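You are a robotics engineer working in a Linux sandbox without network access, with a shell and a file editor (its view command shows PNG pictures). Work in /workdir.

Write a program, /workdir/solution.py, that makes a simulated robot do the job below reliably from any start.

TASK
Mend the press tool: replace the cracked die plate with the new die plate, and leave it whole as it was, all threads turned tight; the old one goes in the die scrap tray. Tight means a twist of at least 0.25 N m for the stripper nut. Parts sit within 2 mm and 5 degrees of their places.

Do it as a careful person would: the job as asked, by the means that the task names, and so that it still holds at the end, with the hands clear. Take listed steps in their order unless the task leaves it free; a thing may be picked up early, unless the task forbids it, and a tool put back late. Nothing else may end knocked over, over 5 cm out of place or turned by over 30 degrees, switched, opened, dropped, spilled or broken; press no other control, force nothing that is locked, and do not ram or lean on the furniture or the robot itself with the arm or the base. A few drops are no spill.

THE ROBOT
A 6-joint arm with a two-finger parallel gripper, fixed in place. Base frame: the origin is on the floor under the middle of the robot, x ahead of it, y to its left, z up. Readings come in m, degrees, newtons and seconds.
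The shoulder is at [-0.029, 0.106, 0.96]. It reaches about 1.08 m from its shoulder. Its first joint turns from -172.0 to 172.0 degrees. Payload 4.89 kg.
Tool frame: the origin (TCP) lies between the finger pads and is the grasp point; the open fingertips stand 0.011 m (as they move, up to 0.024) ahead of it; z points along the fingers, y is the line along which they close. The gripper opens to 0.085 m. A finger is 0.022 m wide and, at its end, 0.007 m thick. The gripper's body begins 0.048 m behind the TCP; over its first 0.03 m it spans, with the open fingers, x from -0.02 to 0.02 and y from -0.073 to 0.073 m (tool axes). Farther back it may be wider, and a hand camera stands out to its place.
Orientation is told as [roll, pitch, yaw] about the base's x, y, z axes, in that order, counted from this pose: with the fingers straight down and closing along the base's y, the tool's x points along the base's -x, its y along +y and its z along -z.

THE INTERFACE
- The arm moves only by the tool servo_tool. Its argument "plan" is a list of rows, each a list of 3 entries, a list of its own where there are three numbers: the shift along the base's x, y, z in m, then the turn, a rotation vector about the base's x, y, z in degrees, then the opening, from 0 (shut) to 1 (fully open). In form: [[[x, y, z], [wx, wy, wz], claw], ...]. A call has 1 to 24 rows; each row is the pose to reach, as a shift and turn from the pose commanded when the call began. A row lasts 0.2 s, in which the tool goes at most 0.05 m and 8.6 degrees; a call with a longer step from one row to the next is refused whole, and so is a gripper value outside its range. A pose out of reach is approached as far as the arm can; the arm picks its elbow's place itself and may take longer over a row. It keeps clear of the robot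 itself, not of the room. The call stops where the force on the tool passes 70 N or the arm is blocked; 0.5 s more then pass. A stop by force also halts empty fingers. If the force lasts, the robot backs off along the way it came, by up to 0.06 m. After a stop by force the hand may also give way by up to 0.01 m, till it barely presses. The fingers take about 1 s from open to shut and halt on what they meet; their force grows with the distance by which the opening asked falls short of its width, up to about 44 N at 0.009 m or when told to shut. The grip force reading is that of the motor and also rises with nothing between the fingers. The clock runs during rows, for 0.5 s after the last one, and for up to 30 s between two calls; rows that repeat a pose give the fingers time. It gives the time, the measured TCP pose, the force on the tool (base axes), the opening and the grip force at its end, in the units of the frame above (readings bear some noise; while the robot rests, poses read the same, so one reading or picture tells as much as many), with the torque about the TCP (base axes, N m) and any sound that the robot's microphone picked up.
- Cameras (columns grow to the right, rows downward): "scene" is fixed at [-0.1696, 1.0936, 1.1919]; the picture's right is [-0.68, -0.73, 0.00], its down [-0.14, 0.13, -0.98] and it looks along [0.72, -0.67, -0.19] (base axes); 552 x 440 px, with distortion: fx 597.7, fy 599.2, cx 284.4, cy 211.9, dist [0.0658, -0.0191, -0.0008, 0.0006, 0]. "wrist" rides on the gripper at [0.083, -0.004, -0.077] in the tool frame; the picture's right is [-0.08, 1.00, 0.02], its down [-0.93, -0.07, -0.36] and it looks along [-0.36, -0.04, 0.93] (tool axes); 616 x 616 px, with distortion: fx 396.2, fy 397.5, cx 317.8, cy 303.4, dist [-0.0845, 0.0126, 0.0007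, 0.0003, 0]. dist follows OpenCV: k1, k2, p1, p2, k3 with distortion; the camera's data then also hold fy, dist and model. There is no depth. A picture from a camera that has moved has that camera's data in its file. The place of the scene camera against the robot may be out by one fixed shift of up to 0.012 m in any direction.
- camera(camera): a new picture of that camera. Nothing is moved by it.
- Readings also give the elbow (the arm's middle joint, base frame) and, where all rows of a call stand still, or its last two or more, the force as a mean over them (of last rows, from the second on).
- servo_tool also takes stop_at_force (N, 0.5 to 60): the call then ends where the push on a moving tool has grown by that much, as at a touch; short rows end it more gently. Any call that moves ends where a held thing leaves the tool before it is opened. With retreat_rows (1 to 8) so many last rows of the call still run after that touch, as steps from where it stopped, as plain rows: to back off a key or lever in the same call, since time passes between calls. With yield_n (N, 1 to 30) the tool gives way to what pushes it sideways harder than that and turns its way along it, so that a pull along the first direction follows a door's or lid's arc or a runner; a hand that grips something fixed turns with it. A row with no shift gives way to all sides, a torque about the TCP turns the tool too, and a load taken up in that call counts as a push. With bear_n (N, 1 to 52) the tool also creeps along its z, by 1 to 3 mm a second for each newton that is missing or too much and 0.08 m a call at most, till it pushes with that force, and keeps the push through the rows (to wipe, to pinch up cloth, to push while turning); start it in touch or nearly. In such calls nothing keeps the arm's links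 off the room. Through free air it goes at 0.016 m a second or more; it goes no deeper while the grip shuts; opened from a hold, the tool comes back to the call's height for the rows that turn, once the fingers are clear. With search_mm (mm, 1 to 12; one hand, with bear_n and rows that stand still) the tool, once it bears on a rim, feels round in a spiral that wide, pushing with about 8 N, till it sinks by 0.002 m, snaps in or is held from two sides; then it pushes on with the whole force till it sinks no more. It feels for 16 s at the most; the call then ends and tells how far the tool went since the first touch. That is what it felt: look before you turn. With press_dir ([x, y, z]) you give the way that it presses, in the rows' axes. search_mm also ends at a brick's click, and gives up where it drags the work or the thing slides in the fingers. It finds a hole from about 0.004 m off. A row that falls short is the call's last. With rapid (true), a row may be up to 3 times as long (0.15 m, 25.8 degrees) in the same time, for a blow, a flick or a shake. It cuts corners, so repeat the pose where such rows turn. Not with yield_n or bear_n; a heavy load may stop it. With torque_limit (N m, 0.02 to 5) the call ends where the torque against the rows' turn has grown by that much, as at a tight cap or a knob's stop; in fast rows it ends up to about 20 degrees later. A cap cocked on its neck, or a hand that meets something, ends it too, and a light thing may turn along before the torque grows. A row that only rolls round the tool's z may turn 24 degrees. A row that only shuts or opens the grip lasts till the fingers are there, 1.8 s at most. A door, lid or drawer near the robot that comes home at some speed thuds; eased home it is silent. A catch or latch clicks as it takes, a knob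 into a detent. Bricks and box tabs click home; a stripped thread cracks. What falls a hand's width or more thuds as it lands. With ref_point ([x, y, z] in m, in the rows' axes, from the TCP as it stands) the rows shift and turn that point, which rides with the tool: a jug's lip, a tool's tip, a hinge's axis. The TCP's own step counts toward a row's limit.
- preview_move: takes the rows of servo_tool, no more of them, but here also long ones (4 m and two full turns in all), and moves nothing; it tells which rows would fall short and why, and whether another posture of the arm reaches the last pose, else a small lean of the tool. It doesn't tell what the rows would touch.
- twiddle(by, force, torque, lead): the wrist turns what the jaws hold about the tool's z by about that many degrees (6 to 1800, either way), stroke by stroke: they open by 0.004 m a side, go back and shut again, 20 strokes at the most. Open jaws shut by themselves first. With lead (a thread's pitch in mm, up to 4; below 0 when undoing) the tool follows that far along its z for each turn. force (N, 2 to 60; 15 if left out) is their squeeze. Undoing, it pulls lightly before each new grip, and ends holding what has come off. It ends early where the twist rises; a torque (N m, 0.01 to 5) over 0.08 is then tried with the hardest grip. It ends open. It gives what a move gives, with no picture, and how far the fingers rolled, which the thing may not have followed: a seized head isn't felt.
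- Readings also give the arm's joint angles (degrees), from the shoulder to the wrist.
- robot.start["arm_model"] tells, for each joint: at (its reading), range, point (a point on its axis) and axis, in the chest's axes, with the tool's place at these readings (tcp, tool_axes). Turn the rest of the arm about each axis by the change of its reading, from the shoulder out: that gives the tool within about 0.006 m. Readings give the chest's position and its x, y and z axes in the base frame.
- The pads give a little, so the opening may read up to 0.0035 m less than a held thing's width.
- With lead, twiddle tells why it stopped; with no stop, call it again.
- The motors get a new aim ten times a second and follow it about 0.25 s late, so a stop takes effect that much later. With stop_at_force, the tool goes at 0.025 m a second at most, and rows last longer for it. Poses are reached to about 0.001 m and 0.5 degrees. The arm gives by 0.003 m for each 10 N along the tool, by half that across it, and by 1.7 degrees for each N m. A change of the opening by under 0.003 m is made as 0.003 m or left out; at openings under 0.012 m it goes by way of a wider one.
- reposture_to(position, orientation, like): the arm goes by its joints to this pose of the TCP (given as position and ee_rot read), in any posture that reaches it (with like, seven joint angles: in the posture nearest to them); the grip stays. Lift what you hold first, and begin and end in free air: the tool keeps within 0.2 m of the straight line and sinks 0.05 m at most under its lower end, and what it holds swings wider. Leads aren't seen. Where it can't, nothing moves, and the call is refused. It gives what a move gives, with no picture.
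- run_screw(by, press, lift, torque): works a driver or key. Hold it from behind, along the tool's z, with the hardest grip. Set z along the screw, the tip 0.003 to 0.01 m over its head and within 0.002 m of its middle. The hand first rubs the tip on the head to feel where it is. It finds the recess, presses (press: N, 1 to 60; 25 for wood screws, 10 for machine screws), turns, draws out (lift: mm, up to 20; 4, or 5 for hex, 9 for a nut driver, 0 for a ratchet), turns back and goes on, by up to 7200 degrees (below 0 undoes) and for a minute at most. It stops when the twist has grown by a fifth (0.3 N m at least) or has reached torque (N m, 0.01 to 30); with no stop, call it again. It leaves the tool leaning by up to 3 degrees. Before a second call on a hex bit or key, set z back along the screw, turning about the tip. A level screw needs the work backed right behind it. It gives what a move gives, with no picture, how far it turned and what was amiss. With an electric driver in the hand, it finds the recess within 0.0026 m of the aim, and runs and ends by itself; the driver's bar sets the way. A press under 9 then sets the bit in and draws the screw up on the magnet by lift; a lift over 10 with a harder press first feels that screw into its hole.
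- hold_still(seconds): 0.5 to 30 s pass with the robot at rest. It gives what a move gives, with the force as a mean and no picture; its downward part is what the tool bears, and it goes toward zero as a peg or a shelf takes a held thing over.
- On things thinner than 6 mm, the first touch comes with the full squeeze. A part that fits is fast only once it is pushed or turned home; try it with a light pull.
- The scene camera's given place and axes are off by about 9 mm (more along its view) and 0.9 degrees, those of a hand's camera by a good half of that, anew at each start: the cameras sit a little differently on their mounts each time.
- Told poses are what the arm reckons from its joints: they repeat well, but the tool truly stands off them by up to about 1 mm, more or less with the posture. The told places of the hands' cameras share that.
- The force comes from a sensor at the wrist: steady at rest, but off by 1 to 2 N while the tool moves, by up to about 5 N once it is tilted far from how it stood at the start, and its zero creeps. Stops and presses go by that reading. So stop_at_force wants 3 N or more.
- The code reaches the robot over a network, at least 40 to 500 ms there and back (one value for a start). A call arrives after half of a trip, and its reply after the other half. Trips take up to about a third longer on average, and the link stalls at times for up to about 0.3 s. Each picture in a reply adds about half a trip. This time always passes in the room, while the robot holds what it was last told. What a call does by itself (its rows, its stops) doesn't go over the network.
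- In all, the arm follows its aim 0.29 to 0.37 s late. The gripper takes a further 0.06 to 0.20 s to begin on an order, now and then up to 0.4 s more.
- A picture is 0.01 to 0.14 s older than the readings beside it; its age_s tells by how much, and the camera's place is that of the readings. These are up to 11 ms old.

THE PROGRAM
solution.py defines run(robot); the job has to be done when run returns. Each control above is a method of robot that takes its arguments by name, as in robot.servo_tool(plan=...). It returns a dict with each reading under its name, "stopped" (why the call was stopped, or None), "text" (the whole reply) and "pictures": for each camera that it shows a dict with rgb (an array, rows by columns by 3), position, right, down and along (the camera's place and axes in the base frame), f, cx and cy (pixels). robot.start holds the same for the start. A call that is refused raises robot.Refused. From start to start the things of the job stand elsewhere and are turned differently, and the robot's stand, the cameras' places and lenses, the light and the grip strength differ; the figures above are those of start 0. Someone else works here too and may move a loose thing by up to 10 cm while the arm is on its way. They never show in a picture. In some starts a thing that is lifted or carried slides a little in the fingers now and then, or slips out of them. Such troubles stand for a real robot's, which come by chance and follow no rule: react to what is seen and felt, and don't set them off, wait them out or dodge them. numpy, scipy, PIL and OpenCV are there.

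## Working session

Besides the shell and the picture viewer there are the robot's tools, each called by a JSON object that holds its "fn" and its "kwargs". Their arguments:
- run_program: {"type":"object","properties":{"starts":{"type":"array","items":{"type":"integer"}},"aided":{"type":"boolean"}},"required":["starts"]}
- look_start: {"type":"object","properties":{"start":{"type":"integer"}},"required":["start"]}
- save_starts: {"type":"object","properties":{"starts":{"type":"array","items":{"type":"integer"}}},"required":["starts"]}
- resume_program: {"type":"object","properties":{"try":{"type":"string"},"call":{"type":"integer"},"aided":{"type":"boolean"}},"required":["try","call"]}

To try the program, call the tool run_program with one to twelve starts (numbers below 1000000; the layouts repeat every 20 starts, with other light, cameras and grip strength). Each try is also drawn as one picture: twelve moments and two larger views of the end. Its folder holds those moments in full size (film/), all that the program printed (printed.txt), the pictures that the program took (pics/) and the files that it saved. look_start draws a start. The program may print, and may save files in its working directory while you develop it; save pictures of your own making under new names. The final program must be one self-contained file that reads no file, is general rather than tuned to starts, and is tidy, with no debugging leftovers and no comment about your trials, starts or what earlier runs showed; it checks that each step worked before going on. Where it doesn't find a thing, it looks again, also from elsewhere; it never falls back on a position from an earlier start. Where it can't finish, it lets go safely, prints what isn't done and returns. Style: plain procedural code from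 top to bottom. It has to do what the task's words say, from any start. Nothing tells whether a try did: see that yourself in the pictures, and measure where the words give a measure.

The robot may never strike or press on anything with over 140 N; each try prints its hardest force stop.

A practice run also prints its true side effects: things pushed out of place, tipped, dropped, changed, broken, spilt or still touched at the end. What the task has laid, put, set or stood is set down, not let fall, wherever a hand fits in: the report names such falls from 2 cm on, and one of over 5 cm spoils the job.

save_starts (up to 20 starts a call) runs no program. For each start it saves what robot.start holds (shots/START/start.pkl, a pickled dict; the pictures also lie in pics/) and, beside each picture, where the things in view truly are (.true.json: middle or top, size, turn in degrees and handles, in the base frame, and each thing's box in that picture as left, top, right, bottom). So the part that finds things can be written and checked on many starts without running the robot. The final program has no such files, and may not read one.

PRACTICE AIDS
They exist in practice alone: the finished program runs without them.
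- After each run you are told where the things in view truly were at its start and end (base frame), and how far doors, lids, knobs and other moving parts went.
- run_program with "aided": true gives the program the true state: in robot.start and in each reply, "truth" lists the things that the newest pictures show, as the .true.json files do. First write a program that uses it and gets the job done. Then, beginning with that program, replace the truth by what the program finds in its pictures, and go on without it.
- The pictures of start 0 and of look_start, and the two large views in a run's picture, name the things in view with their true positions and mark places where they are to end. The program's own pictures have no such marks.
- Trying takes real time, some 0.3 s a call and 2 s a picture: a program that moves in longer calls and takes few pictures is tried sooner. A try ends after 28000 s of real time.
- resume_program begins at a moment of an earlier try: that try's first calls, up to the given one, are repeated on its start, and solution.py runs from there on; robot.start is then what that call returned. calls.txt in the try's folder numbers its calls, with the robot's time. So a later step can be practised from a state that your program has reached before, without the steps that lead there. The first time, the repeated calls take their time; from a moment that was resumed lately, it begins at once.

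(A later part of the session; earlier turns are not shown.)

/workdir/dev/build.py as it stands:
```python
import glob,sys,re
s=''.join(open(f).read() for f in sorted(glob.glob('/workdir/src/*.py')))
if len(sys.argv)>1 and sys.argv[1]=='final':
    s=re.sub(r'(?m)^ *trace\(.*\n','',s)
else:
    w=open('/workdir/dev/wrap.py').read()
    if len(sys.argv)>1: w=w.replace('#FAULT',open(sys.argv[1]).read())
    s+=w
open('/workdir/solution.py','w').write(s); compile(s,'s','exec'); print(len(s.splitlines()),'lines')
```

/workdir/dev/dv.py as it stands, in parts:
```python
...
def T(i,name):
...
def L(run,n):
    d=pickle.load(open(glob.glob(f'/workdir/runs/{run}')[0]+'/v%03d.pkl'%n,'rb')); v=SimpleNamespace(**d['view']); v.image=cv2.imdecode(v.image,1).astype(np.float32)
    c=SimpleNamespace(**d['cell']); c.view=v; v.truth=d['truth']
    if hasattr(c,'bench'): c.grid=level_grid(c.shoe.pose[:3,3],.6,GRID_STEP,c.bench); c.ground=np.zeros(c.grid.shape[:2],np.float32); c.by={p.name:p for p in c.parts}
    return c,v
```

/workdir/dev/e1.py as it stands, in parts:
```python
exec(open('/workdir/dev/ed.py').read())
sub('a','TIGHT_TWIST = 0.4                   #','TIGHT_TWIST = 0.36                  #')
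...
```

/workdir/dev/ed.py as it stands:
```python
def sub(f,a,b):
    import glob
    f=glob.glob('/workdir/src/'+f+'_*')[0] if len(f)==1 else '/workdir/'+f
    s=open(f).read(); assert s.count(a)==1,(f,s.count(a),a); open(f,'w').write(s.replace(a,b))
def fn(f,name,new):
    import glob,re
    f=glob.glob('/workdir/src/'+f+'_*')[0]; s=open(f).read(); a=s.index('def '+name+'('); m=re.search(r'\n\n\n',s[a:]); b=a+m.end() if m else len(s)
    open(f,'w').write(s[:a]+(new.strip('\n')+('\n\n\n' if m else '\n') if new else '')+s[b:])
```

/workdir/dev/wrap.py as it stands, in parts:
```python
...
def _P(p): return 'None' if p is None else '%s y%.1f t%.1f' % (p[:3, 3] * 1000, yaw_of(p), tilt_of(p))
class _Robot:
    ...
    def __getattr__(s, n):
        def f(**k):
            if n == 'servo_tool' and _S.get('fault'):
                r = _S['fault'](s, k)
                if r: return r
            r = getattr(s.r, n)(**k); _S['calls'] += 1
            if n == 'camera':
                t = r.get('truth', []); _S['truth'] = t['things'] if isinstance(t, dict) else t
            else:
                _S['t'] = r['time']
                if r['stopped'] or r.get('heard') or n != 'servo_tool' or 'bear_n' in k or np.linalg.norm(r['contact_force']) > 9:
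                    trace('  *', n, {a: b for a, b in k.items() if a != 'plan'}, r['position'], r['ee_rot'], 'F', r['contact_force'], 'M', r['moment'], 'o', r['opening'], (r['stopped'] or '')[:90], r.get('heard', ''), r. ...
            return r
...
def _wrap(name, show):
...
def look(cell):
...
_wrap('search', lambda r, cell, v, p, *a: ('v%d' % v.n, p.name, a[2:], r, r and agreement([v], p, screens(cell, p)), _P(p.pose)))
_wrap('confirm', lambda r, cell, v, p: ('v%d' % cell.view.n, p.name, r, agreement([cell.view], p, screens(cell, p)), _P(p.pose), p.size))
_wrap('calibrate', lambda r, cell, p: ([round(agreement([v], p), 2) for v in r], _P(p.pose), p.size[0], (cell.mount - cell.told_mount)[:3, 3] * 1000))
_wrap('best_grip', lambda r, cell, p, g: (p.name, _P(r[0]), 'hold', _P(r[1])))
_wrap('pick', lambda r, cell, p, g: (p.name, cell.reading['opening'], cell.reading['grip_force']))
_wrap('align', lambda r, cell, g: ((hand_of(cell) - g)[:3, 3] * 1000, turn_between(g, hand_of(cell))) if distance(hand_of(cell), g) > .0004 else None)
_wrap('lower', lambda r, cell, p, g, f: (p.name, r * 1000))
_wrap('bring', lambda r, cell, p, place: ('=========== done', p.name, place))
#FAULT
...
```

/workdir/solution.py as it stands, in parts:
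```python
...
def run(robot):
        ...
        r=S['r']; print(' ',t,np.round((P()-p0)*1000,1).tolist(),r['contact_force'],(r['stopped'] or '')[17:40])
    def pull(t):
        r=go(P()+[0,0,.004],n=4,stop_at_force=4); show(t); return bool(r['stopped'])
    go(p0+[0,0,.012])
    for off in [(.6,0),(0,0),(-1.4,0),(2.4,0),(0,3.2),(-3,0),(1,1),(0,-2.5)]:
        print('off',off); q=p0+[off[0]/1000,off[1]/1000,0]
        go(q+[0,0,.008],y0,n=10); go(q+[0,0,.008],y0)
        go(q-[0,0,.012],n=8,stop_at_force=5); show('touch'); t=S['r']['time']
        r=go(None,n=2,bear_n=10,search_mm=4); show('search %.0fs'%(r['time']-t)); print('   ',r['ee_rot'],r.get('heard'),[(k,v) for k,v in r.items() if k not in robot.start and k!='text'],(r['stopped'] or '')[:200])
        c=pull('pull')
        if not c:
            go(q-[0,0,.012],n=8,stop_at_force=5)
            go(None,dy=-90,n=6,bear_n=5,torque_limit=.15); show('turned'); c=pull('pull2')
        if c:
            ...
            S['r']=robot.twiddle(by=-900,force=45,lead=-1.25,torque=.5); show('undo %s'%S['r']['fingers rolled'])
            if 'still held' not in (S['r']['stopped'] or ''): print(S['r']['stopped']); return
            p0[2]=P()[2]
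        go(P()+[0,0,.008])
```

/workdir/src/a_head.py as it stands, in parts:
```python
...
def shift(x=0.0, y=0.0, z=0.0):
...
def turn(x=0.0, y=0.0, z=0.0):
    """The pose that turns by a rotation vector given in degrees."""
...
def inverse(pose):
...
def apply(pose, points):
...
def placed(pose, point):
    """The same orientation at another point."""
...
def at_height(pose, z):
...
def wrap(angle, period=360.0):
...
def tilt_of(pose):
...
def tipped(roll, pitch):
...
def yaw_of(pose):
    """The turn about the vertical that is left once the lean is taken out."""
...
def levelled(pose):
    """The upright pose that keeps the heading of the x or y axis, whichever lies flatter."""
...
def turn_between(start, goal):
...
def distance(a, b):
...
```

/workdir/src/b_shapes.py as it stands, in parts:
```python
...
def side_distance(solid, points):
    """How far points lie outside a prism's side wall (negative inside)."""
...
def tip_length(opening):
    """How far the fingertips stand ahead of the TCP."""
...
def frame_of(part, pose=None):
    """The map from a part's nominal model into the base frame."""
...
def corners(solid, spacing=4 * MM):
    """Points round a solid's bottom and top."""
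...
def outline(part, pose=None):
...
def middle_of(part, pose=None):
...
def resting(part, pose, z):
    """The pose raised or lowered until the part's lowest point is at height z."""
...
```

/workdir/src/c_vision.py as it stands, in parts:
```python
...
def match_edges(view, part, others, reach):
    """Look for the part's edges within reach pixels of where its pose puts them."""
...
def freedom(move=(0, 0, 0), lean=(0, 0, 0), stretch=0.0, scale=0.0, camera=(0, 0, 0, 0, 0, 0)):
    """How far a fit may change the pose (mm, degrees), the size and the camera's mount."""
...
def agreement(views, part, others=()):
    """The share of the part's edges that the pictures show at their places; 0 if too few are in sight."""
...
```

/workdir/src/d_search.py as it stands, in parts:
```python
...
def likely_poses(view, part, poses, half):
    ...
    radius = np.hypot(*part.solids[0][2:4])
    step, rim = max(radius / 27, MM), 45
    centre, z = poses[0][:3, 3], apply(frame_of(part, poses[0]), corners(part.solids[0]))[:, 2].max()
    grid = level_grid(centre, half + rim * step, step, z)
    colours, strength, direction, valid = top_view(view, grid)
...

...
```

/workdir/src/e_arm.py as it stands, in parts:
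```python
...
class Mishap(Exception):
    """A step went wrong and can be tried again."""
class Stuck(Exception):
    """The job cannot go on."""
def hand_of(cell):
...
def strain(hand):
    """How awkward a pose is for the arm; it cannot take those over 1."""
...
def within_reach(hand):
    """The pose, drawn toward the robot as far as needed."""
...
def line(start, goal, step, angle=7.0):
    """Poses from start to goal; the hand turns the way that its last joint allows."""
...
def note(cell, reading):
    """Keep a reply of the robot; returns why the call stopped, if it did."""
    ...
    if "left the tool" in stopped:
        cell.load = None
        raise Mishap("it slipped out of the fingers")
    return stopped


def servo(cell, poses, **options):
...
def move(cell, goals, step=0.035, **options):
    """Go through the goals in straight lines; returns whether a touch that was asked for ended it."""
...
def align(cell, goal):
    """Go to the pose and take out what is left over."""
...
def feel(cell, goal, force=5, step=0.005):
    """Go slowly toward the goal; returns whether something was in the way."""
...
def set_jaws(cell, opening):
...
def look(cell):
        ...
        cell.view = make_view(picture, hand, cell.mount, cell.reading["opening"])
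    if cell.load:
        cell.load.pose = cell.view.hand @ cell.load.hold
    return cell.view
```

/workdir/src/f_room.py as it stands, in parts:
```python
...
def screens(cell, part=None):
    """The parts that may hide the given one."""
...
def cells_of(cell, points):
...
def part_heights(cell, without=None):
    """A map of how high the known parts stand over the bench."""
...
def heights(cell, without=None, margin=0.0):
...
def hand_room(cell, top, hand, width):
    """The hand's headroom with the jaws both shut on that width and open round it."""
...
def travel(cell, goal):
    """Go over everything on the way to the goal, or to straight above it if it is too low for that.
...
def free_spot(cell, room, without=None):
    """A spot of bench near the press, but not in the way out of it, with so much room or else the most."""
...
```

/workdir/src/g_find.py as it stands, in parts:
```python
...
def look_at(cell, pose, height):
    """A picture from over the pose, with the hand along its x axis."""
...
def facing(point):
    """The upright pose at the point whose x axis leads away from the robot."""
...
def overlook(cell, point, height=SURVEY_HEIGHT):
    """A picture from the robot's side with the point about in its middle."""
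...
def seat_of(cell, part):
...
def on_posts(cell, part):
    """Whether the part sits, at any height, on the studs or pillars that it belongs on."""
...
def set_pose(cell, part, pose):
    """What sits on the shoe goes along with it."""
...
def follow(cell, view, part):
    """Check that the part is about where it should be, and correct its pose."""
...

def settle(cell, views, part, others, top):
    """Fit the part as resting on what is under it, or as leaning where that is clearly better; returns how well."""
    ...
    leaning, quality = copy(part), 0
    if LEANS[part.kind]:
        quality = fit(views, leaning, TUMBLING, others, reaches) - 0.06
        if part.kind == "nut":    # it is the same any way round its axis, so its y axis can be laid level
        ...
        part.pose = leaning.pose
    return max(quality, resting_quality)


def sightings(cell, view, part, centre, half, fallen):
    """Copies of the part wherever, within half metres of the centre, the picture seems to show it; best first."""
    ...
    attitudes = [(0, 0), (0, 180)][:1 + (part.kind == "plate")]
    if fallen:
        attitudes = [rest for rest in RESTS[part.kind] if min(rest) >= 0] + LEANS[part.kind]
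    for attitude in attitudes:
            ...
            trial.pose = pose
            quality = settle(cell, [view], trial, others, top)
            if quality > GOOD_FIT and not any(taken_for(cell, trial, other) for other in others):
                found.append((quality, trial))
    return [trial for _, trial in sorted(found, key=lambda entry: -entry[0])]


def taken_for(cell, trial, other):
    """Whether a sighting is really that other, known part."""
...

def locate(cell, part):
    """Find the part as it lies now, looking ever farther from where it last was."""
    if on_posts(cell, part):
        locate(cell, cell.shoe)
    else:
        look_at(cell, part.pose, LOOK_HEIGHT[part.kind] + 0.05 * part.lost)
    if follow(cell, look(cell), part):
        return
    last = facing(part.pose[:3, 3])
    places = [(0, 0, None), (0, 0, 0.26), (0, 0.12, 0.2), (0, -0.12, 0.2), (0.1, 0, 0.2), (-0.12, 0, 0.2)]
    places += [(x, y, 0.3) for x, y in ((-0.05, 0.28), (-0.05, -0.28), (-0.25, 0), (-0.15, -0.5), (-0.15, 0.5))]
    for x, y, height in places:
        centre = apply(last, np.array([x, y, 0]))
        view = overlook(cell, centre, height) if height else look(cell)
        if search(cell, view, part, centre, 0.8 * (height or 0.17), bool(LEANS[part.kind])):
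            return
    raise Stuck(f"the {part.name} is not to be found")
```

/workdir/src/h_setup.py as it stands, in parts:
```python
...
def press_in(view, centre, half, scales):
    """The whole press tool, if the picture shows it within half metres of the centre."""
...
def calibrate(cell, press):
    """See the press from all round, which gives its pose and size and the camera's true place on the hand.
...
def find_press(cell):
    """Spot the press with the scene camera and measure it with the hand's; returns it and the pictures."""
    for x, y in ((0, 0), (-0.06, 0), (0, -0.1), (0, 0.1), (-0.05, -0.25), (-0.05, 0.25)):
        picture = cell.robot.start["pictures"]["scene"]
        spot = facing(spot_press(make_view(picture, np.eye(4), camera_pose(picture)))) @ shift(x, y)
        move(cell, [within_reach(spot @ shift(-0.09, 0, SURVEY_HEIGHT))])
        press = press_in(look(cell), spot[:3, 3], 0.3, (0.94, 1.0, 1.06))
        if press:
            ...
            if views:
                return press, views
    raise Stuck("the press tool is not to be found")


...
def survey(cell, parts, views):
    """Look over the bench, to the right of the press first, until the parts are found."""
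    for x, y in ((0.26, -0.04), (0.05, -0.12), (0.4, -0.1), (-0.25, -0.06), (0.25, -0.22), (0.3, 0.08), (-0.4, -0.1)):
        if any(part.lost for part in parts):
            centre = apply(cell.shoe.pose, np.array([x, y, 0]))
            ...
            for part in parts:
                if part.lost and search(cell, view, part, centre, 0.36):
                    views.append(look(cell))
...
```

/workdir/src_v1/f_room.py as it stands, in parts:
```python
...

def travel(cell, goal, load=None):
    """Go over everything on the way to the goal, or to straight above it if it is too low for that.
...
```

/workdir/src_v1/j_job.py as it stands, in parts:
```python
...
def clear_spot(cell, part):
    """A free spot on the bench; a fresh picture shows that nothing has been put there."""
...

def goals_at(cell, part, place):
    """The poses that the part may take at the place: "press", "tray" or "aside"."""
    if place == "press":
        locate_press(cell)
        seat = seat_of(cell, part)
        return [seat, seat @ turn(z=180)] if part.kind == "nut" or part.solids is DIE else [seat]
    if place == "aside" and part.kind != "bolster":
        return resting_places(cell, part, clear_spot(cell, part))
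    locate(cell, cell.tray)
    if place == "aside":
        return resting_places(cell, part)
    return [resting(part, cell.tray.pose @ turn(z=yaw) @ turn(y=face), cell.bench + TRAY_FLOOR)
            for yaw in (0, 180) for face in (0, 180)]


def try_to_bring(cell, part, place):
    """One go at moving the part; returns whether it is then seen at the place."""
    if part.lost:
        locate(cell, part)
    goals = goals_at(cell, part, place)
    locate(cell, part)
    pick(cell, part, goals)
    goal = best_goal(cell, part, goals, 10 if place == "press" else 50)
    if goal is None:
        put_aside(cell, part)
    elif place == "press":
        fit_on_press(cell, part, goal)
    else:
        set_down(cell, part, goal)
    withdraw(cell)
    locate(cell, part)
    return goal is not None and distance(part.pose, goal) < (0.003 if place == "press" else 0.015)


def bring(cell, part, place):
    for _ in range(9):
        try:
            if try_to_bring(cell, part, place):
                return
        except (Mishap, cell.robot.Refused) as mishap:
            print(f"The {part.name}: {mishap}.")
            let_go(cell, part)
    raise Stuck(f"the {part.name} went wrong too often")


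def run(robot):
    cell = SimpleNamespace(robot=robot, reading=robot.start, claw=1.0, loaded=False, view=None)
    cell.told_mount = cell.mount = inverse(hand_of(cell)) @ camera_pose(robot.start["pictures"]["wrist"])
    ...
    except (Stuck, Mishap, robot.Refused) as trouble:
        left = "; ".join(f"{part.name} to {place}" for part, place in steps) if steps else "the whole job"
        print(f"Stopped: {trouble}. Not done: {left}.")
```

```bash
cd /workdir && cat > src/i_handle.py <<'E'
# ---------------------------------------------------------------- handling

def handles(part):
    """Where the part can be held, the best first.

    Each gives its height on the part, how far the jaws are rolled about the part's x axis, the width between
    them, how far the tips reach past it, and the spins, pitches and slides (mm) that it allows.
    """
    scale, (_, _, _, half_width, _, bottom, top, _) = part.size[0], part.solids[0]
    middle, width, thickness = scale * np.array([(bottom + top) / 2, 2 * half_width + BEVEL * MM, top - bottom])
    pitches = [pitch for pitch in range(-180, 180, 15) if pitch]
    if part.kind == "nut":
        yield middle, 0, width, 6.5 * MM, range(0, 360, 30), (0,), (0,)
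        yield middle, 0, width, 4 * MM, range(0, 360, 30), pitches, (0,)
        return
    if part.kind == "plate":
        yield middle, 0, width, middle - 1.3 * MM, (0, 180), [0] + pitches, (0, -15, 15, -30, 30)
    else:
        yield middle, 0, width, 14 * MM, (0, 180), (0, -15, 15, -30, 30), (0, -20, 20)
        yield 35 * MM * scale, 0, 22 * MM * scale, 7 * MM, (90, 270), range(-90, 91, 15), (0,)


def square_grips(part):
    """Exact ways to hold the part: how poor the hold is, the part's pose in the hand, and its width there."""
    for height, _, width, depth, spins, pitches, slides in handles(part):
        for spin, pitch, slide, lift in product(spins, pitches, slides, (0, 1.5, 3, 5)):
            axes = turn(z=spin) @ turn(y=pitch)
            back = axes[:3, 2]
            if part.kind == "plate" and abs(back[0]) > 0.6 and slide * back[0] < 5:
                continue    # its end would reach into the palm
            corner = 11 * MM * abs(axes[2, 0])
            tips = shift(slide * MM, 0, height + np.sign(round(back[2], 3)) * (corner - depth))
            hand = shift(*-8 * MM * back[:2]) @ tips @ axes @ shift(z=tip_length(width) + lift * MM)
            poorness = abs(slide) / 15 + lift / 2 + bool(spin % 180) * (0.4 if part.kind == "nut" else 3)
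            yield poorness, inverse(hand), width


def rough_grips(part):
    """Ways to seize a plate or bar across its edges, however it leans, just to put it down somewhere better."""
    solid, along = part.solids[0], part.pose[:3, 0]
    section = np.array([(0, side * solid[3], z) for side in (-1, 1) for z in solid[5:7]])
    for slide, spin, roll, lift in product((0, -20, 20, -35, 35), (0, 180), (0, -15, 15, -30, 30), (1.5, 4)):
        points = apply(frame_of(part), section + [slide * MM, 0, 0])
        axes = turn(z=np.degrees(np.arctan2(along[1], along[0])) + spin) @ turn(x=roll)
        local = (points - points.mean(axis=0)) @ axes[:3, :3]
        width, height = np.ptp(local[:, 1:], axis=0)
        pinched = local[[local[:, 1].argmin(), local[:, 1].argmax()]]
        by_faces = abs(axes[:3, 1] @ part.pose[:3, 2]) > 0.985
        if by_faces or np.ptp(pinched[:, 2]) < 0.65 * width:
            depth = 0.02 - height / 2 if by_faces else height / 2
            hand = placed(axes, points.mean(axis=0)) @ shift(z=tip_length(width) - depth + lift * MM)
            if part.kind == "plate" or not by_faces or abs(slide) > 25:
                yield abs(slide) / 15 + lift / 2 + 4 * np.ptp(pinched[:, 2]) / width * (not by_faces), \
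                    inverse(hand) @ part.pose, width


def best_grip(cell, part, goals):
    """The soundest grip that has room and from which the part is easiest to put at one of the goals, if any."""
    top, options = heights(cell, part), []
    for poorness, hold, width in square_grips(part):
        hand = part.pose @ inverse(hold)
        if strain(hand) < 1:
            later = min(tilt_of(end) / 10 + min(strain(end), 2) for end in np.array(goals) @ inverse(hold))
            options.append((poorness + strain(hand) + tilt_of(hand) / 40 + later, hand, hold, width, False))
    if part.kind != "nut" and abs(part.pose[2, 1]) > 0.1:
        options += [(50 + poorness + strain(part.pose @ inverse(hold)), part.pose @ inverse(hold), hold, width, True)
                    for poorness, hold, width in rough_grips(part)]
    for _, hand, hold, width, rough in sorted(options, key=lambda option: option[0]):
        if strain(hand) < 1 and hand_room(cell, top, hand, width) > 0.5 * MM:
            return SimpleNamespace(hand=hand, hold=hold, width=width, rough=rough)
    return None


def best_goal(cell, goals, lean=62):
    """The goal that is easiest with the load held as it is, if the hand has room at any."""
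    top, here, options = heights(cell, cell.load), hand_of(cell), []
    for goal in goals:
        hand = goal @ inverse(cell.load.hold)
        if strain(hand) < 1 and tilt_of(hand) < lean and hand_room(cell, top, hand, cell.reading["opening"]) > -2 * MM:
            options.append((strain(hand) + np.linalg.norm(turn_between(here, hand)) / 120, goal))
    return min(options, key=lambda option: option[0], default=(0, None))[1]


def way_out(hand):
    """The direction nearest to up along which open fingers pass what is between them."""
    up = np.array([0, 0, 1]) - hand[2, 1] * hand[:3, 1]
    return up / np.linalg.norm(up)


def withdraw(cell):
    """Take the empty hand up out of the way and open it."""
    hand = shift(*0.03 * way_out(hand_of(cell))) @ hand_of(cell)
    high = at_height(hand, max(hand[2, 3], cell.bench + 0.16))
    move(cell, [hand, within_reach(high), within_reach(placed(turn(z=yaw_of(high)), high[:3, 3]))], 0.02)
    set_jaws(cell, FULL_OPENING)


def release(cell):
    cell.load = None
    set_jaws(cell, cell.reading["opening"] + JAW_PLAY)


def drag(cell, part):
    """Draw a part that the fingers cannot get round into the open, with the shut fingertips on top of it."""
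    top, points = heights(cell, part), outline(part)
    spot = middle_of(part) + [0, 0, part.size[2] * np.ptp(part.solids[0][5:7]) / 2]
    hands = [facing(spot) @ turn(y=-lean) @ turn(z=yaw) @ shift(z=tip_length(0))
             for lean in (0, 20, 40) for yaw in range(0, 360, 180 if lean else 30)]
    hands = [hand for hand in hands if strain(hand) < 1 and hand_room(cell, top, hand, 0) > -3 * MM]
    if not hands:
        raise Stuck(f"the fingers cannot get at the {part.name}")
    hand, crowding = min(hands, key=lambda hand: strain(hand) + tilt_of(hand)), heights(cell, part, 0.03)

    def trouble(step):
        met = [(top[tuple(cells_of(cell, points + k * step).T)] > points[:, 2] - cell.bench + 0.003).mean()
               for k in (0.2, 0.5, 1)]
        return sum(met) + 5 * crowding[tuple(cells_of(cell, points + step).T)].mean() + (strain(shift(*step) @ hand) > 1)

    step = min((0.06 * (facing(spot) @ turn(z=angle))[:3, 0] for angle in range(180, 540, 15)), key=trouble)
    set_jaws(cell, 0)
    travel(cell, shift(z=0.03) @ hand)
    if not feel(cell, shift(z=-0.008) @ hand, 5, 0.004):
        raise Mishap("it is not under the fingers")
    servo(cell, line(hand_of(cell), shift(*step) @ hand_of(cell), 0.003), bear_n=14, press_dir=[0, 0, -1])
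    part.pose, part.lost = shift(*step) @ part.pose, True


def turn_nut(cell, nut, angle, torque):
    """Twiddle the nut; returns why that stopped. The open jaws are then centred on the nut again."""
    cell.load = None
    stopped = note(cell, cell.robot.twiddle(by=angle, force=45, torque=torque,
                                            lead=THREAD_PITCH if angle > 0 else -THREAD_PITCH))
    if "still held" in stopped:
        cell.load, cell.claw = nut, 0.0
        return stopped
    cell.claw = cell.reading["opening"] / FULL_OPENING
    if cell.reading["opening"] < 0.015:
        raise Mishap("it is not between the fingers")
    view = look(cell)
    nut.pose = at_height(nut.pose, (view.hand @ nut.hold)[2, 3])
    follow(cell, view, cell.shoe)
    quality = fit([view], nut, freedom((0, 0, 5)), reaches=(12, 8, 5, 3, 2))
    trace("nut on stud", quality, (nut.pose - seat_of(cell, nut))[:3, 3] * 1000, (view.hand @ nut.hold - nut.pose)[:3, 3] * 1000)
    if quality < 0.4:
        raise Mishap("it is not seen on its stud")
    align(cell, placed(levelled(hand_of(cell)), nut.pose[:3, 3] - [0, 0, nut.hold[2, 3]]))
    return stopped


def unscrew(cell, nut):
    """Only the short strokes that loosen the nut are hard: the shoe stands loose and would turn along."""
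    stiff = True
    for _ in range(12):
        stiff = turn_nut(cell, nut, -24, 1.5) and False if stiff else turn_nut(cell, nut, -630, 0.3)
        if cell.load:
            return
    raise Mishap("it does not come off its stud")


def start_thread(cell):
    """Keep hold of the nut that bears on its stud until a light pull shows that the thread has caught it."""
    for options in ({"torque_limit": 0.15}, {"search_mm": 3}, {"torque_limit": 0.15}, None):
        hand = hand_of(cell)
        if feel(cell, shift(z=0.006) @ hand, 7, 0.0015):
            return
        if options is None:
            raise Mishap("its thread does not catch")
        feel(cell, shift(z=-0.01) @ hand, 6, 0.0025)
        angles = (0, 0, 0) if "search_mm" in options else range(-15, -91, -15)
        servo(cell, [hand_of(cell) @ turn(z=angle) for angle in angles], bear_n=8, **options)


def tighten(cell, nut):
    for _ in range(8):
        if "torque asked" in turn_nut(cell, nut, 810, TIGHT_TWIST):
            if nut.pose[2, 3] - seat_of(cell, nut)[2, 3] > 2 * MM:
                raise Mishap("it binds before it is down")
            nut.pose = seat_of(cell, nut)
            return
    raise Mishap("it does not come tight")


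def lift_free(cell):
    """Draw the load straight up, off its studs or pillars if it is on them."""
    part = cell.load
    part.pose = hand_of(cell) @ part.hold
    post_top = cell.bench + part.size[2] * (PILLAR_TOP if part.kind == "bolster" else STUD_TOP) * MM
    rise = max(post_top - part.pose[2, 3], 0) * on_posts(cell, part) + 0.005
    if feel(cell, shift(z=rise) @ hand_of(cell), 20):
        raise Mishap("it sticks")


def pick(cell, part, grip):
    """Take the part from where it was just seen and lift it free."""
    set_jaws(cell, grip.width + JAW_PLAY)
    above = shift(*0.03 * way_out(grip.hand)) @ grip.hand
    travel(cell, above)
    if move(cell, [above, grip.hand], 0.005, stop_at_force=6) and distance(hand_of(cell), grip.hand) > 2.5 * MM:
        raise Mishap("the fingers met something on the way")
    part.hold = grip.hold
    align(cell, grip.hand)
    if part.kind == "nut" and on_posts(cell, part):
        unscrew(cell, part)
    else:
        set_jaws(cell, 0)
    if abs(cell.reading["opening"] + MM - grip.width) > (0.3 * grip.width if grip.rough else 3 * MM):
        raise Mishap("the fingers did not shut on it")
    if part.kind == "nut" and tilt_of(part.hold) < 1:
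        part.hold = shift(*part.hold[:3, 3])    # a nut is the same any way round
    cell.load = part
    view = look(cell)
    if fit([view], part, freedom((3, 1, 0), (0, 0, 1)), axes=view.hand) > 0.5:
        trace("gripped", part.name, agreement([view], part), (inverse(view.hand) @ part.pose - part.hold)[:3, 3] * 1000)
        part.hold = inverse(view.hand) @ part.pose
    lift_free(cell)


def check_hold(cell):
    """See how the load sits between the fingers now. If it has slid, that is most likely straight down."""
    view, part, trials = look(cell), cell.load, []
    quality = fit([view], part, freedom((0, 0, 5), (0, 3 * (part.kind != "nut"), 0)), (), (14, 10, 6, 4, 3, 2), view.hand)
    trials.append((quality + 0.1, part.pose))
    pads = shift(z=-0.016)
    for drop, pitch in product((0, 0.005, 0.01), (0, -12, 12)):
        part.pose = view.hand @ pads @ turn(y=pitch) @ inverse(pads) @ shift(z=-drop) @ part.hold
        quality = fit([view], part, freedom((5, 0.4, 5), (0.5, 3, 0.5)), (), (14, 10, 6, 4, 3, 2), view.hand)
        trials.append((quality, part.pose))
    quality, pose = max(trials, key=lambda entry: entry[0])
    trace("hold", part.name, quality, quality == trials[0][0], (inverse(view.hand) @ pose - part.hold)[:3, 3] * 1000, turn_between(part.hold, inverse(view.hand) @ pose))
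    if quality > 0.55:
        part.hold = inverse(view.hand) @ pose


def carry(cell, goal, base=None):
    """Bring the load over its goal on the base and look at both; returns the goal as it is now seen."""
    travel(cell, goal @ inverse(cell.load.hold))
    check_hold(cell)
    if base is None:
        return goal
    goal = inverse(base.pose) @ goal
    if not follow(cell, look(cell), base):
        locate(cell, base)
        carry(cell, base.pose @ goal)
    return base.pose @ goal


def lower(cell, goal, force):
    """Let the load straight down onto the goal until it bears; returns how far above it that is."""
    hand = goal @ inverse(cell.load.hold)
    align(cell, at_height(hand, hand_of(cell)[2, 3]))
    if not feel(cell, shift(z=-0.01) @ hand, force, 0.0025):
        raise Mishap("nothing bears it where it was to rest")
    return hand_of(cell)[2, 3] - hand[2, 3]


def set_down(cell, goal):
    part = cell.load
    short = lower(cell, goal, 7 if part.kind == "bolster" else 5)
    if short > (0.012 if part.kind == "bolster" else 0.006):
        raise Mishap("something is in the way")
    release(cell)
    part.pose = shift(z=max(short, 0)) @ goal if part.kind == "bolster" else goal


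def fit_on_press(cell, goal):
    """Thread the load onto its studs or pillars and bring it home."""
    part = cell.load
    if tilt_of(part.hold) > (4 if part.kind == "nut" else 12):
        raise Mishap("it has tipped in the fingers")
    short = lower(cell, goal, 6 if part.kind == "nut" else 8)
    part.pose = goal
    if part.kind == "nut":
        start_thread(cell)
        tighten(cell, part)
        return
    for _ in range(3):
        if short > 2 * MM:
            height = hand_of(cell)[2, 3]
            servo(cell, [hand_of(cell)] * 3, bear_n=10, search_mm=3)
            feel(cell, at_height(hand_of(cell), height - short - 0.005), 8, 0.0025)
            short += hand_of(cell)[2, 3] - height
    if short > 2 * MM:
        raise Mishap("it does not go down onto its seat")
    release(cell)


def poses_at(cell, part, spot, attitude):
    """The part in that attitude on the bench at the spot, facing all ways."""
    poses = [turn(z=yaw_of(cell.shoe.pose) + yaw) @ attitude for yaw in range(0, 360, 30)]
    return [resting(part, shift(*spot - middle_of(part, pose)) @ pose, cell.bench) for pose in poses]


def put_aside(cell):
    """Set the load down as nearly right way up as this grip allows, to be taken anew."""
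    part = cell.load
    room = np.hypot(*part.solids[0][2:4]) + 0.02
    spot = free_spot(cell, max(room, 0.06 if tilt_of(part.hold) < 20 else 0.11), part)
    rests = [tipped(*rest) for rest in RESTS[part.kind][:4]] if part.kind != "bolster" else \
        [tipped(*rest) for rest in RESTS[part.kind][1:]]
    rolls = (-40, 40) if cell.reading["opening"] < 0.018 else (0,)
    hanging = sorted((turn(x=roll) @ part.hold for roll in rolls), key=tilt_of)
    for number, attitude in enumerate(rests + hanging):
        goal = best_goal(cell, poses_at(cell, part, spot, attitude))
        if goal is not None:
            set_down(cell, carry(cell, goal))
            part.lost = number >= len(rests)
            return
    raise Mishap("there is nowhere to put it")


def let_go(cell):
    """End up with an empty hand in free air, whatever happened."""
    with suppress(Mishap, Stuck, cell.robot.Refused):
        if cell.load:
            lift_free(cell)
            put_aside(cell)
    with suppress(Mishap, cell.robot.Refused):
        if cell.load:
            feel(cell, at_height(hand_of(cell), cell.bench + 0.015), 6)
    with suppress(Mishap, cell.robot.Refused):
        if cell.claw == 0:
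            release(cell)
        withdraw(cell)


E
cat > dev/e3.py <<'E'
exec(open('/workdir/dev/ed.py').read())
sub('h','''    for x, y in ((0, 0), (-0.06, 0), (0, -0.1), (0, 0.1), (-0.05, -0.25), (-0.05, 0.25)):
        picture = cell.robot.start["pictures"]["scene"]
''','''    picture = cell.robot.start["pictures"]["scene"]
    for x, y in ((0, 0), (-0.06, 0), (0, -0.1), (0, 0.1), (-0.05, -0.25), (-0.05, 0.25)):
''')
sub('h','''                return press, views
''','''                return press, views
        picture = cell.robot.camera(camera="scene")["pictures"]["scene"]
''')
sub('e','''        cell.load = None
''','''        if cell.load:
            cell.load.pose = hand_of(cell) @ cell.load.hold
        cell.load = None
''')
fn('i','unscrew','''
def unscrew(cell, nut):
    """Only the short strokes that loosen the nut are hard: the shoe stands loose and would turn along."""
    stiff = True
    for _ in range(9):
        if stiff:
            turn_nut(cell, nut, -24, 1.5)
        if not cell.load:
            stiff = turn_nut(cell, nut, -630, 0.3)
        if cell.load:
            return
    raise Mishap("it does not come off its stud")
''')
s=open('/workdir/src/i_handle.py').read()
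s=s.replace('yield middle, 0, width','yield middle, width').replace('35 * MM * scale, 0, 22','35 * MM * scale, 22').replace('for height, _, width, depth','for height, width, depth')
s=s.replace('''    """Where the part can be held, the best first.

    Each gives its height on the part, how far the jaws are rolled about the part's x axis, the width between
    them, how far the tips reach past it, and the spins, pitches and slides (mm) that it allows.
    """''','''    """Where the part can be held.

    Each gives its height on the part, its width, how far the tips reach past it, and the spins, pitches and
    slides (mm) of the hand that it allows.
    """''')
open('/workdir/src/i_handle.py','w').write(s)
fn('j','goals_at','''
def goals_at(cell, part, place):
    """What the part is to rest on at the place ("press", "tray" or "aside"), and the poses that it may take."""
    if place == "press":
        locate(cell, cell.shoe)
        seat = seat_of(cell, part)
        return cell.shoe, [seat, seat @ turn(z=180)] if part.kind == "nut" or part.solids is DIE else [seat]
    if place == "aside" and part.kind != "bolster":
        return None, poses_at(cell, part, clear_spot(cell, part), turn())
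    tray = cell.tray
    locate(cell, tray)
    if place == "aside":    # the bolster, whose punch sticks out below, waits across the tray's rim
        rim = tray.size[2] * TRAY[0][6] - part.size[2] * BOLSTER[0][5]
        return tray, [tray.pose @ shift(z=rim) @ turn(z=yaw) for yaw in (90, -90)]
    return tray, [resting(part, tray.pose @ turn(z=yaw) @ turn(y=face), cell.bench + TRAY_FLOOR)
                  for yaw in (0, 180) for face in (0, 180)]
''')
fn('j','try_to_bring','''
def try_to_bring(cell, part, place):
    """One go at moving the part; returns whether it is then seen at the place."""
    if part.lost:
        locate(cell, part)
    base, goals = goals_at(cell, part, place)
    locate(cell, part)
    grip, goal = best_grip(cell, part, goals), None
    if grip is None:
        drag(cell, part)
    else:
        pick(cell, part, grip)
        goal = None if grip.rough else best_goal(cell, goals, 10 if place == "press" else 62)
        if goal is None:
            put_aside(cell)
        elif place == "press":
            fit_on_press(cell, carry(cell, goal, base))
        else:
            set_down(cell, carry(cell, goal, base))
    withdraw(cell)
    if goal is None:
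        return False
    locate(cell, part)
    if place == "press":
        return distance(part.pose, seat_of(cell, part)) < 2 * MM and tilt_of(part.pose) < 3
    if base is None:
        return distance(part.pose, goal) < 0.015
    return follow(cell, look(cell), base) and gap(part.pose, base.pose) < 0.02 and abs(part.pose[2, 2]) > 0.97
''')
fn('j','bring','''
def bring(cell, part, place):
    for _ in range(12):
        try:
            if try_to_bring(cell, part, place):
                return
        except (Mishap, cell.robot.Refused) as mishap:
            print(f"The {part.name}: {mishap}.")
            trace("MISHAP", part.name, mishap)
            let_go(cell)
            part.lost = True
    raise Stuck(f"the {part.name} went wrong too often")
''')
sub('j','loaded=False','load=None')
sub('j','''        left = "; "''','''        if steps:
            let_go(cell)
        left = "; "''')
w='dev/wrap.py'
sub(w,'''_wrap('confirm', lambda r, cell, v, p: ('v%d' % cell.view.n, p.name, r, agreement([cell.view], p, screens(cell, p)), _P(p.pose), p.size))
''','')
sub(w,"[round(agreement([v], p), 2) for v in r]","[round(agreement([v], p), 2) for v in r or []]")
sub(w,"(p.name, _P(r[0]), 'hold', _P(r[1]))","(p.name, _P(r.hand), 'hold', _P(r.hold), r.width, r.rough) if r else (p.name, 'NONE')")
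sub(w,"lambda r, cell, p, g, f: (p.name, r * 1000)","lambda r, cell, g, f: (cell.load.name, r * 1000, 'goal', _P(g))")
sub(w,"r['text'][-300:] if 'bear_n' in k else ''","r.get('the tool went since the first touch', '')")
sub(w,"_wrap('bring'","_wrap('drag', lambda r, cell, p: (p.name, _P(p.pose)))\n_wrap('bring'")
E
python dev/e3.py && python dev/build.py && cat > dev/t13.py <<'E'
# offline calibration on logged views
exec(open('dev/dv.py').read())
def trace(*a): pass
for run in sorted(glob.glob('runs/009_start*'))[int(sys.argv[1])::2]:
    run=run[5:]; vs=[L(run,n)[1] for n in range(1,6)]; c,_=L(run,1); m=c.told_mount
    for v in vs: v.mount=m
    it=iter(vs); look=lambda cell: next(it); move=lambda *a: None
    t=[t for t in vs[0].truth if t['name']=='die shoe'][0]
    p=press_in(vs[0],np.r_[t['centre'][:2],.75],.3,(.94,1,1.06))
    if p.pose[:2,1]@facing(p.pose[:3,3])[:2,0]<0: p.pose=p.pose@turn(z=180)
    r=calibrate(c,p)
    print(run,bool(r),np.array([agreement([v],p) for v in vs]),p.pose[:3,3]*1000,t['centre'],round(p.size[0],3),(vs[0].mount-m)[:3,3]*1000)
E
(python dev/t13.py 0 >/tmp/a.txt & python dev/t13.py 1 > /tmp/b.txt; wait); cat /tmp/a.txt /tmp/b.txt
```

```text
1551 lines
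009_start1 True [0.88 0.9  0.95 0.91 0.96] [694.35 372.56 742.63] [0.694, 0.372, 0.788] 0.977 [-5.31 -4.16  0.71]
009_start13 True [0.83 0.88 0.96 0.88 0.95] [746.3  374.1  745.48] [0.746, 0.374, 0.794] 0.975 [5.12 1.71 0.9 ]
009_start15 True [0.88 0.9  0.94 0.89 0.97] [803.71 445.26 741.14] [0.804, 0.446, 0.782] 1.053 [1.94 0.   5.38]
009_start18 True [0.84 0.85 0.93 0.87 0.93] [791.31 483.68 745.57] [0.792, 0.484, 0.788] 0.958 [ 1.58  2.68 -0.62]
009_start3 True [0.86 0.88 0.93 0.89 0.96] [878.51 128.85 752.67] [0.879, 0.129, 0.8] 1.052 [-3.94  0.45  4.6 ]
009_start5 True [0.82 0.8  0.84 0.82 0.87] [ 719.   -315.16  741.41] [0.718, -0.315, 0.784] 0.916 [ 0.05  2.44 -0.63]
009_start11 True [0.91 0.9  0.96 0.89 0.97] [576.56 556.66 730.98] [0.576, 0.557, 0.788] 1.012 [-3.85 -2.6  -3.14]
009_start14 True [0.86 0.85 0.95 0.86 0.93] [766.81 191.18 743.14] [0.767, 0.192, 0.795] 1.034 [-1.41 -1.13  2.05]
009_start17 True [0.87 0.92 0.93 0.91 0.96] [780.65 443.52 750.89] [0.779, 0.444, 0.787] 0.92 [ 5.07  0.19 -1.19]
009_start19 True [0.88 0.91 0.95 0.92 0.97] [658.84 522.5  739.01] [0.659, 0.523, 0.782] 0.951 [ 1.13 -1.1   2.16]
009_start4 True [0.85 0.88 0.94 0.89 0.96] [769.61  99.15 733.61] [0.77, 0.1, 0.783] 0.933 [-9.98 -4.17  2.62]
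009_start7 True [0.86 0.89 0.93 0.91 0.95] [787.2  110.03 739.16] [0.787, 0.109, 0.785] 1.036 [-3.47 -2.68  5.67]
```

```bash
cd /workdir && sed -i "s/    return c,v$/    if not hasattr(c,'load'): c.load=None\n    return c,v/" dev/dv.py && cat > dev/t14.py <<'E'
exec(open('dev/dv.py').read())
R={}; H=[]
def trace(*a): H.append(a)
for run in sorted(glob.glob('runs/009_start*')):
    for f in sorted(glob.glob(run+'/v*.pkl')):
        c,v=L(run[5:],int(f[-7:-4]))
        if not c.loaded: continue
        ps=[p for p in c.parts if p.hold is not None and abs(c.reading['opening']-2*p.solids[0][3]*p.size[0])<.002]
        if not ps: continue
        # which one is held: the one whose truth is nearest to the hand
        def key(p):
            nm={'guide plate':'strip guide plate'}.get(p.name,'stripper nut' if p.kind=='nut' else p.name)
            ts=[np.array(t['centre']) for t in v.truth if t['name']==nm]
            if p.kind=='nut': return (p.name=='left nut')==(gap(v.hand,seat_of(c,c.by['right nut']))<.01)
            return min([np.linalg.norm(t-v.hand[:3,3]) for t in ts] or [1])
        p=min(ps,key=key); c.load=p; check_hold(c); look(c)
        base=c.shoe if gap(v.hand,c.shoe.pose)<.04 else c.tray if gap(v.hand,c.tray.pose)<.03 else None
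        if base:
            b=base.pose.copy(); t=copy(base); q=fit([v],t,SLIDING,screens(c,base),(8,6,4,3,4,3,2,2)); m=match_edges(v,t,screens(c,base),2)
            R.setdefault((p.name,base.name),[]).append([q,m.share,*(v.hand[:2,:2].T@(t.pose-b)[:2,3]*1000),wrap(yaw_of(t.pose)-yaw_of(b)),H[-1][2],match_edges(v,p,(),2).share])
for k,a in R.items(): a=np.array(a); print(k,len(a),'min',a.min(0),'mean',a.mean(0),'max',a.max(0)[2:5])
E
cat > dev/t15.py <<'E'
exec(open('dev/dv.py').read())
def show(run,n,name,half,fallen):
    c,v=L(run,n); p=c.by[name]; p.lost=True; t=time.time()
    centre=apply(v.hand,np.array([.22*(v.hand[2,3]-c.bench),0,0])); s=sightings(c,v,p,centre,half,fallen)
    print(run,n,name,'%.1fs'%(time.time()-t),len(s),[(round(agreement([v],q,screens(c,p)),2),np.round(middle_of(q)*1000).tolist(),round(tilt_of(q.pose))) for q in s[:3]])
for a in (('009_start4',6,'scrap tray',.36,0),('009_start17',6,'new die plate',.36,0),('009_start17',9,'new die plate',.36,0),('009_start3',32,'guide plate',.14,1),('009_start3',34,'guide plate',.27,1),('009_start3',35,'guide plate',.04,1),('009_start14',33,'guide plate',.14,1),
  ('009_start7',55,'right nut',.17,1),('009_start7',56,'right nut',.04,1),('009_start7',57,'right nut',.27,1),('009_start7',59,'right nut',.1,1),('009_start18',21,'right nut',.14,1),('009_start7',65,'die shoe',.14,0),('009_start17',12,'die shoe',.14,0),('009_start17',12,'punch bolster',.14,1)): show(*a)
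E
(python dev/t14.py >/tmp/a.txt 2>&1 & python dev/t15.py > /tmp/b.txt 2>&1; wait); cat /tmp/a.txt /tmp/b.txt
```

```text
Traceback (most recent call last):
  File "/workdir/dev/t14.py", line 20, in <module>
    R.setdefault((p.name,base.name),[]).append([q,m.share,*(v.hand[:2,:2].T@(t.pose-b)[:2,3]*1000),wrap(yaw_of(t.pose)-yaw_of(b)),H[-1][2],match_edges(v,p,(),2).share])
                                                  ^^^^^^^
AttributeError: 'NoneType' object has no attribute 'share'
009_start4 6 scrap tray 0.3s 2 [(0.83, [727.0, -146.0, 754.0], 0), (0.77, [727.0, -146.0, 754.0], 0)]
009_start17 6 new die plate 1.6s 4 [(0.96, [673.0, 46.0, 748.0], 0), (0.96, [673.0, 46.0, 748.0], 0), (0.84, [673.0, 46.0, 748.0], 180)]
009_start17 9 new die plate 1.7s 4 [(0.98, [672.0, 46.0, 748.0], 0), (0.98, [672.0, 46.0, 748.0], 0), (0.85, [672.0, 46.0, 748.0], 180)]
009_start3 32 guide plate 8.6s 24 [(0.96, [915.0, 301.0, 753.0], 180), (0.96, [915.0, 301.0, 753.0], 180), (0.96, [915.0, 301.0, 753.0], 180)]
009_start3 34 guide plate 13.2s 23 [(0.97, [916.0, 301.0, 753.0], 180), (0.96, [916.0, 301.0, 753.0], 180), (0.96, [916.0, 301.0, 753.0], 180)]
009_start3 35 guide plate 7.4s 2 [(0.73, [925.0, 209.0, 796.0], 72), (0.72, [883.0, 253.0, 771.0], 119)]
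009_start14 33 guide plate 8.8s 31 [(0.99, [767.0, 192.0, 784.0], 1), (0.99, [767.0, 192.0, 784.0], 0), (0.98, [767.0, 192.0, 784.0], 0)]
009_start7 55 right nut 2.7s 4 [(0.91, [645.0, 157.0, 739.0], 180), (0.87, [797.0, 190.0, 769.0], 90), (0.7, [648.0, 154.0, 747.0], 0)]
009_start7 56 right nut 1.1s 5 [(0.91, [643.0, 157.0, 739.0], 180), (0.91, [643.0, 157.0, 739.0], 180), (0.91, [643.0, 157.0, 739.0], 180)]
009_start7 57 right nut 4.6s 6 [(0.85, [644.0, 155.0, 747.0], 0), (0.85, [644.0, 157.0, 739.0], 180), (0.85, [644.0, 157.0, 739.0], 180)]
009_start7 59 right nut 1.6s 1 [(0.73, [794.0, 176.0, 797.0], 90)]
009_start18 21 right nut 2.2s 3 [(0.98, [692.0, 464.0, 754.0], 0), (0.98, [692.0, 464.0, 754.0], 0), (0.98, [692.0, 464.0, 754.0], 0)]
009_start7 65 die shoe 0.1s 1 [(0.84, [770.0, 106.0, 745.0], 0)]
009_start17 12 die shoe 0.0s 0 []
009_start17 12 punch bolster 12.3s 0 []
```

```bash
cd /workdir && cat > dev/e4.py <<'E'
exec(open('/workdir/dev/ed.py').read())
sub('d','''    step, rim = max(radius / 27, MM), 45
    centre, z = poses[0][:3, 3], apply(frame_of(part, poses[0]), corners(part.solids[0]))[:, 2].max()
''','''    step, rim, usual = max(radius / 27, MM), 55, poses[len(poses) // 2]
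    centre, z = usual[:3, 3], apply(frame_of(part, usual), corners(part.solids[0]))[:, 2].max()
''')
sub('g','def settle(cell, views, part, others, top):','def settle(cell, views, part, others, top, fallen):')
sub('g','''    if LEANS[part.kind]:
        quality''','''    if fallen:
        quality''')
sub('g','''    return max(quality, resting_quality)
''','''    return max(quality, resting_quality) * (not overlaps(part, others))
''')
sub('g','''            quality = settle(cell, [view], trial, others, top)
            if quality > GOOD_FIT and not any(taken_for(cell, trial, other) for other in others):
''','''            quality = settle(cell, [view], trial, others, top, fallen)
            if quality > GOOD_FIT:
''')
fn('g','taken_for','')
sub('g','def settle(','''def overlaps(part, others):
    """Whether a good share of the part would lie inside the others."""
    points = middle_of(part) + 0.8 * (apply(frame_of(part), corners(part.solids[0])) - middle_of(part))
    inside = np.zeros(len(points), bool)
    for other in others:
        local = apply(inverse(frame_of(other)), points)
        for solid in other.solids:
            inside |= (side_distance(solid, local) < -MM) & (local[:, 2] > solid[5]) & (local[:, 2] < solid[6] - MM)
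    return inside.mean() > 0.2


def settle(''')
fn('g','search','''
def search(cell, view, part, centre, half, fallen, enough):
    """Look for the part in the picture and check what is found from near by; returns whether it fits well enough."""
    others, top, checked = screens(cell, part), part_heights(cell, part), []
    for sighting in sightings(cell, view, part, centre, half, fallen):
        middle = middle_of(sighting)
        if len(checked) == 2 or any(np.linalg.norm(middle - earlier) < 0.03 for earlier in checked):
            continue
        checked.append(middle)
        near = look_at(cell, shift(*-0.04 * facing(middle)[:3, 0]) @ placed(sighting.pose, middle),
                       LOOK_HEIGHT[part.kind])
        trials = [sighting] + sightings(cell, near, part, middle, 0.04, fallen)[:10]
        qualities = [settle(cell, [view, near], trial, others, top, fallen) for trial in trials]
        best = trials[np.argmax(qualities)]
        trace("near", near.n, part.name, np.array(qualities), agreement([near], best, others), middle_of(best) * 1000, tilt_of(best.pose))
        if min(max(qualities), agreement([near], best, others)) > enough:
            if part.pose is not None and best.pose[:3, 0] @ part.pose[:3, 0] < 0:
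                best.pose = best.pose @ turn(z=180)
            set_pose(cell, part, best.pose)
            part.size = best.size
            return True
    return False


def demanded(part, number):
    """How well a find has to fit at the so-manieth look. Small parts are easily mistaken, so they start higher."""
    return GOOD_FIT + max(0.18 - 0.025 * number, 0) * bool(LEANS[part.kind])
''')
fn('g','locate','''
def locate(cell, part):
    """Find the part as it lies now, looking ever farther from where it last was, and then near it again."""
    if on_posts(cell, part):
        locate(cell, cell.shoe)
    else:
        look_at(cell, part.pose, LOOK_HEIGHT[part.kind] + 0.05 * part.lost)
    if follow(cell, look(cell), part):
        return
    last = facing(part.pose[:3, 3])
    near = [(0, 0, 0.26), (0, 0.12, 0.2), (0, -0.12, 0.2), (0.1, 0, 0.2), (-0.12, 0, 0.2)]
    far = [(x, y, 0.3) for x, y in ((-0.05, 0.28), (-0.05, -0.28), (-0.25, 0), (-0.15, -0.5), (-0.15, 0.5))]
    for number, (x, y, height) in enumerate([(0, 0, None)] + near + far + near):
        centre = apply(last, np.array([x, y, 0]))
        view = overlook(cell, centre, height + 0.05 * (part.kind == "bolster")) if height else look(cell)
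        if search(cell, view, part, centre, 0.8 * (height or 0.2), bool(LEANS[part.kind]), demanded(part, number)):
            return
    raise Stuck(f"the {part.name} is not to be found")
''')
sub('h','''    for x, y in ((0.26, -0.04), (0.05, -0.12), (0.4, -0.1), (-0.25, -0.06), (0.25, -0.22), (0.3, 0.08), (-0.4, -0.1)):
''','''    places = ((0.26, -0.04), (0.05, -0.12), (0.4, -0.1), (-0.25, -0.06), (0.25, -0.22), (0.3, 0.08), (-0.4, -0.1))
    for number, (x, y) in enumerate(2 * places):
''')
sub('h','search(cell, view, part, centre, 0.36)','search(cell, view, part, centre, 0.36, False, demanded(part, number))')
sub('dev/t14.py','[q,m.share,','[q,m.share if m else 0,')
E
python dev/e4.py; (python dev/t14.py >/tmp/a.txt 2>&1 & python dev/t15.py > /tmp/b.txt 2>&1; wait); cat /tmp/a.txt; cut -c1-130 /tmp/b.txt
```

```text
('punch bolster', 'scrap tray') 10 min [ 0.48  0.44 -1.29 -1.44 -0.21  0.85  0.63] mean [ 0.62  0.49 -0.26 -0.05  0.03  0.9   0.83] max [0.26 1.63 0.29]
('new die plate', 'die shoe') 9 min [ 0.69  0.35 -0.49 -0.2  -0.09  0.73  0.93] mean [ 0.79  0.42 -0.17  0.12 -0.01  0.92  0.94] max [0.36 0.5  0.06]
('guide plate', 'die shoe') 9 min [ 0.64  0.38 -0.34 -0.37 -0.05  0.92  0.93] mean [ 0.79  0.46  0.05 -0.05  0.05  0.97  0.94] max [0.55 0.13 0.19]
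('stripper plate', 'die shoe') 9 min [ 0.61  0.42 -0.31 -0.37 -0.07  0.89  0.93] mean [ 0.78  0.46 -0.05 -0.04  0.03  0.97  0.94] max [0.31 0.28 0.15]
('left nut', 'die shoe') 9 min [ 0.67  0.33 -1.02 -0.24 -0.32  0.8   0.78] mean [ 0.78  0.48 -0.17  0.14  0.    0.93  0.81] max [0.58 0.43 0.21]
('right nut', 'die shoe') 10 min [ 0.77  0.39 -1.04 -0.25 -0.14  0.56  0.75] mean [ 0.85  0.54 -0.46  0.06  0.01  0.9   0.8 ] max [0.51 0.33 0.12]
('punch bolster', 'die shoe') 8 min [ 0.    0.   -0.31 -2.02 -1.1   0.87  0.64] mean [ 0.    0.04  0.18  0.14 -0.06  0.91  0.85] max [1.37 1.51 0.36]
('cracked die plate', 'scrap tray') 7 min [ 0.29  0.38 -1.05 -0.98 -0.    0.92  0.93] mean [ 0.51  0.54 -0.25  0.44  0.11  0.97  0.95] max [0.24 1.45 0.37]
009_start4 6 scrap tray 0.3s 2 [(0.83, [727.0, -146.0, 754.0], 0), (0.77, [727.0, -146.0, 754.0], 0)]
009_start17 6 new die plate 1.0s 4 [(0.96, [673.0, 46.0, 748.0], 0), (0.96, [673.0, 46.0, 748.0], 0), (0.84, [673.0, 46.0, 748.0],
009_start17 9 new die plate 1.1s 4 [(0.98, [672.0, 46.0, 748.0], 0), (0.98, [672.0, 46.0, 748.0], 0), (0.85, [672.0, 46.0, 748.0],
009_start3 32 guide plate 9.7s 13 [(0.97, [915.0, 301.0, 753.0], 180), (0.96, [915.0, 301.0, 753.0], 180), (0.96, [915.0, 301.0, 7
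009_start3 34 guide plate 15.1s 13 [(0.96, [916.0, 301.0, 753.0], 180), (0.96, [916.0, 301.0, 753.0], 180), (0.96, [916.0, 301.0, 
009_start3 35 guide plate 8.1s 3 [(0.74, [900.0, 265.0, 794.0], 61), (0.73, [882.0, 252.0, 770.0], 61), (0.72, [869.0, 272.0, 821.
009_start14 33 guide plate 9.5s 37 [(0.99, [767.0, 192.0, 784.0], 1), (0.99, [767.0, 192.0, 784.0], 1), (0.99, [767.0, 192.0, 784.
009_start7 55 right nut 3.2s 3 [(0.93, [645.0, 157.0, 739.0], 180), (0.69, [648.0, 154.0, 747.0], 0), (0.69, [648.0, 154.0, 747.0]
009_start7 56 right nut 1.4s 2 [(0.91, [643.0, 157.0, 739.0], 180), (0.91, [643.0, 157.0, 739.0], 180)]
009_start7 57 right nut 5.2s 6 [(0.85, [644.0, 157.0, 739.0], 180), (0.85, [644.0, 158.0, 739.0], 180), (0.85, [644.0, 155.0, 747.
009_start7 59 right nut 1.9s 1 [(0.75, [794.0, 174.0, 799.0], 90)]
009_start18 21 right nut 2.4s 1 [(0.99, [692.0, 464.0, 754.0], 0)]
009_start7 65 die shoe 0.1s 1 [(0.84, [770.0, 106.0, 745.0], 0)]
009_start17 12 die shoe 0.0s 0 []
009_start17 12 punch bolster 12.7s 3 [(0.99, [781.0, 443.0, 822.0], 0), (0.97, [781.0, 443.0, 822.0], 1), (0.97, [781.0, 443.0, 82
```

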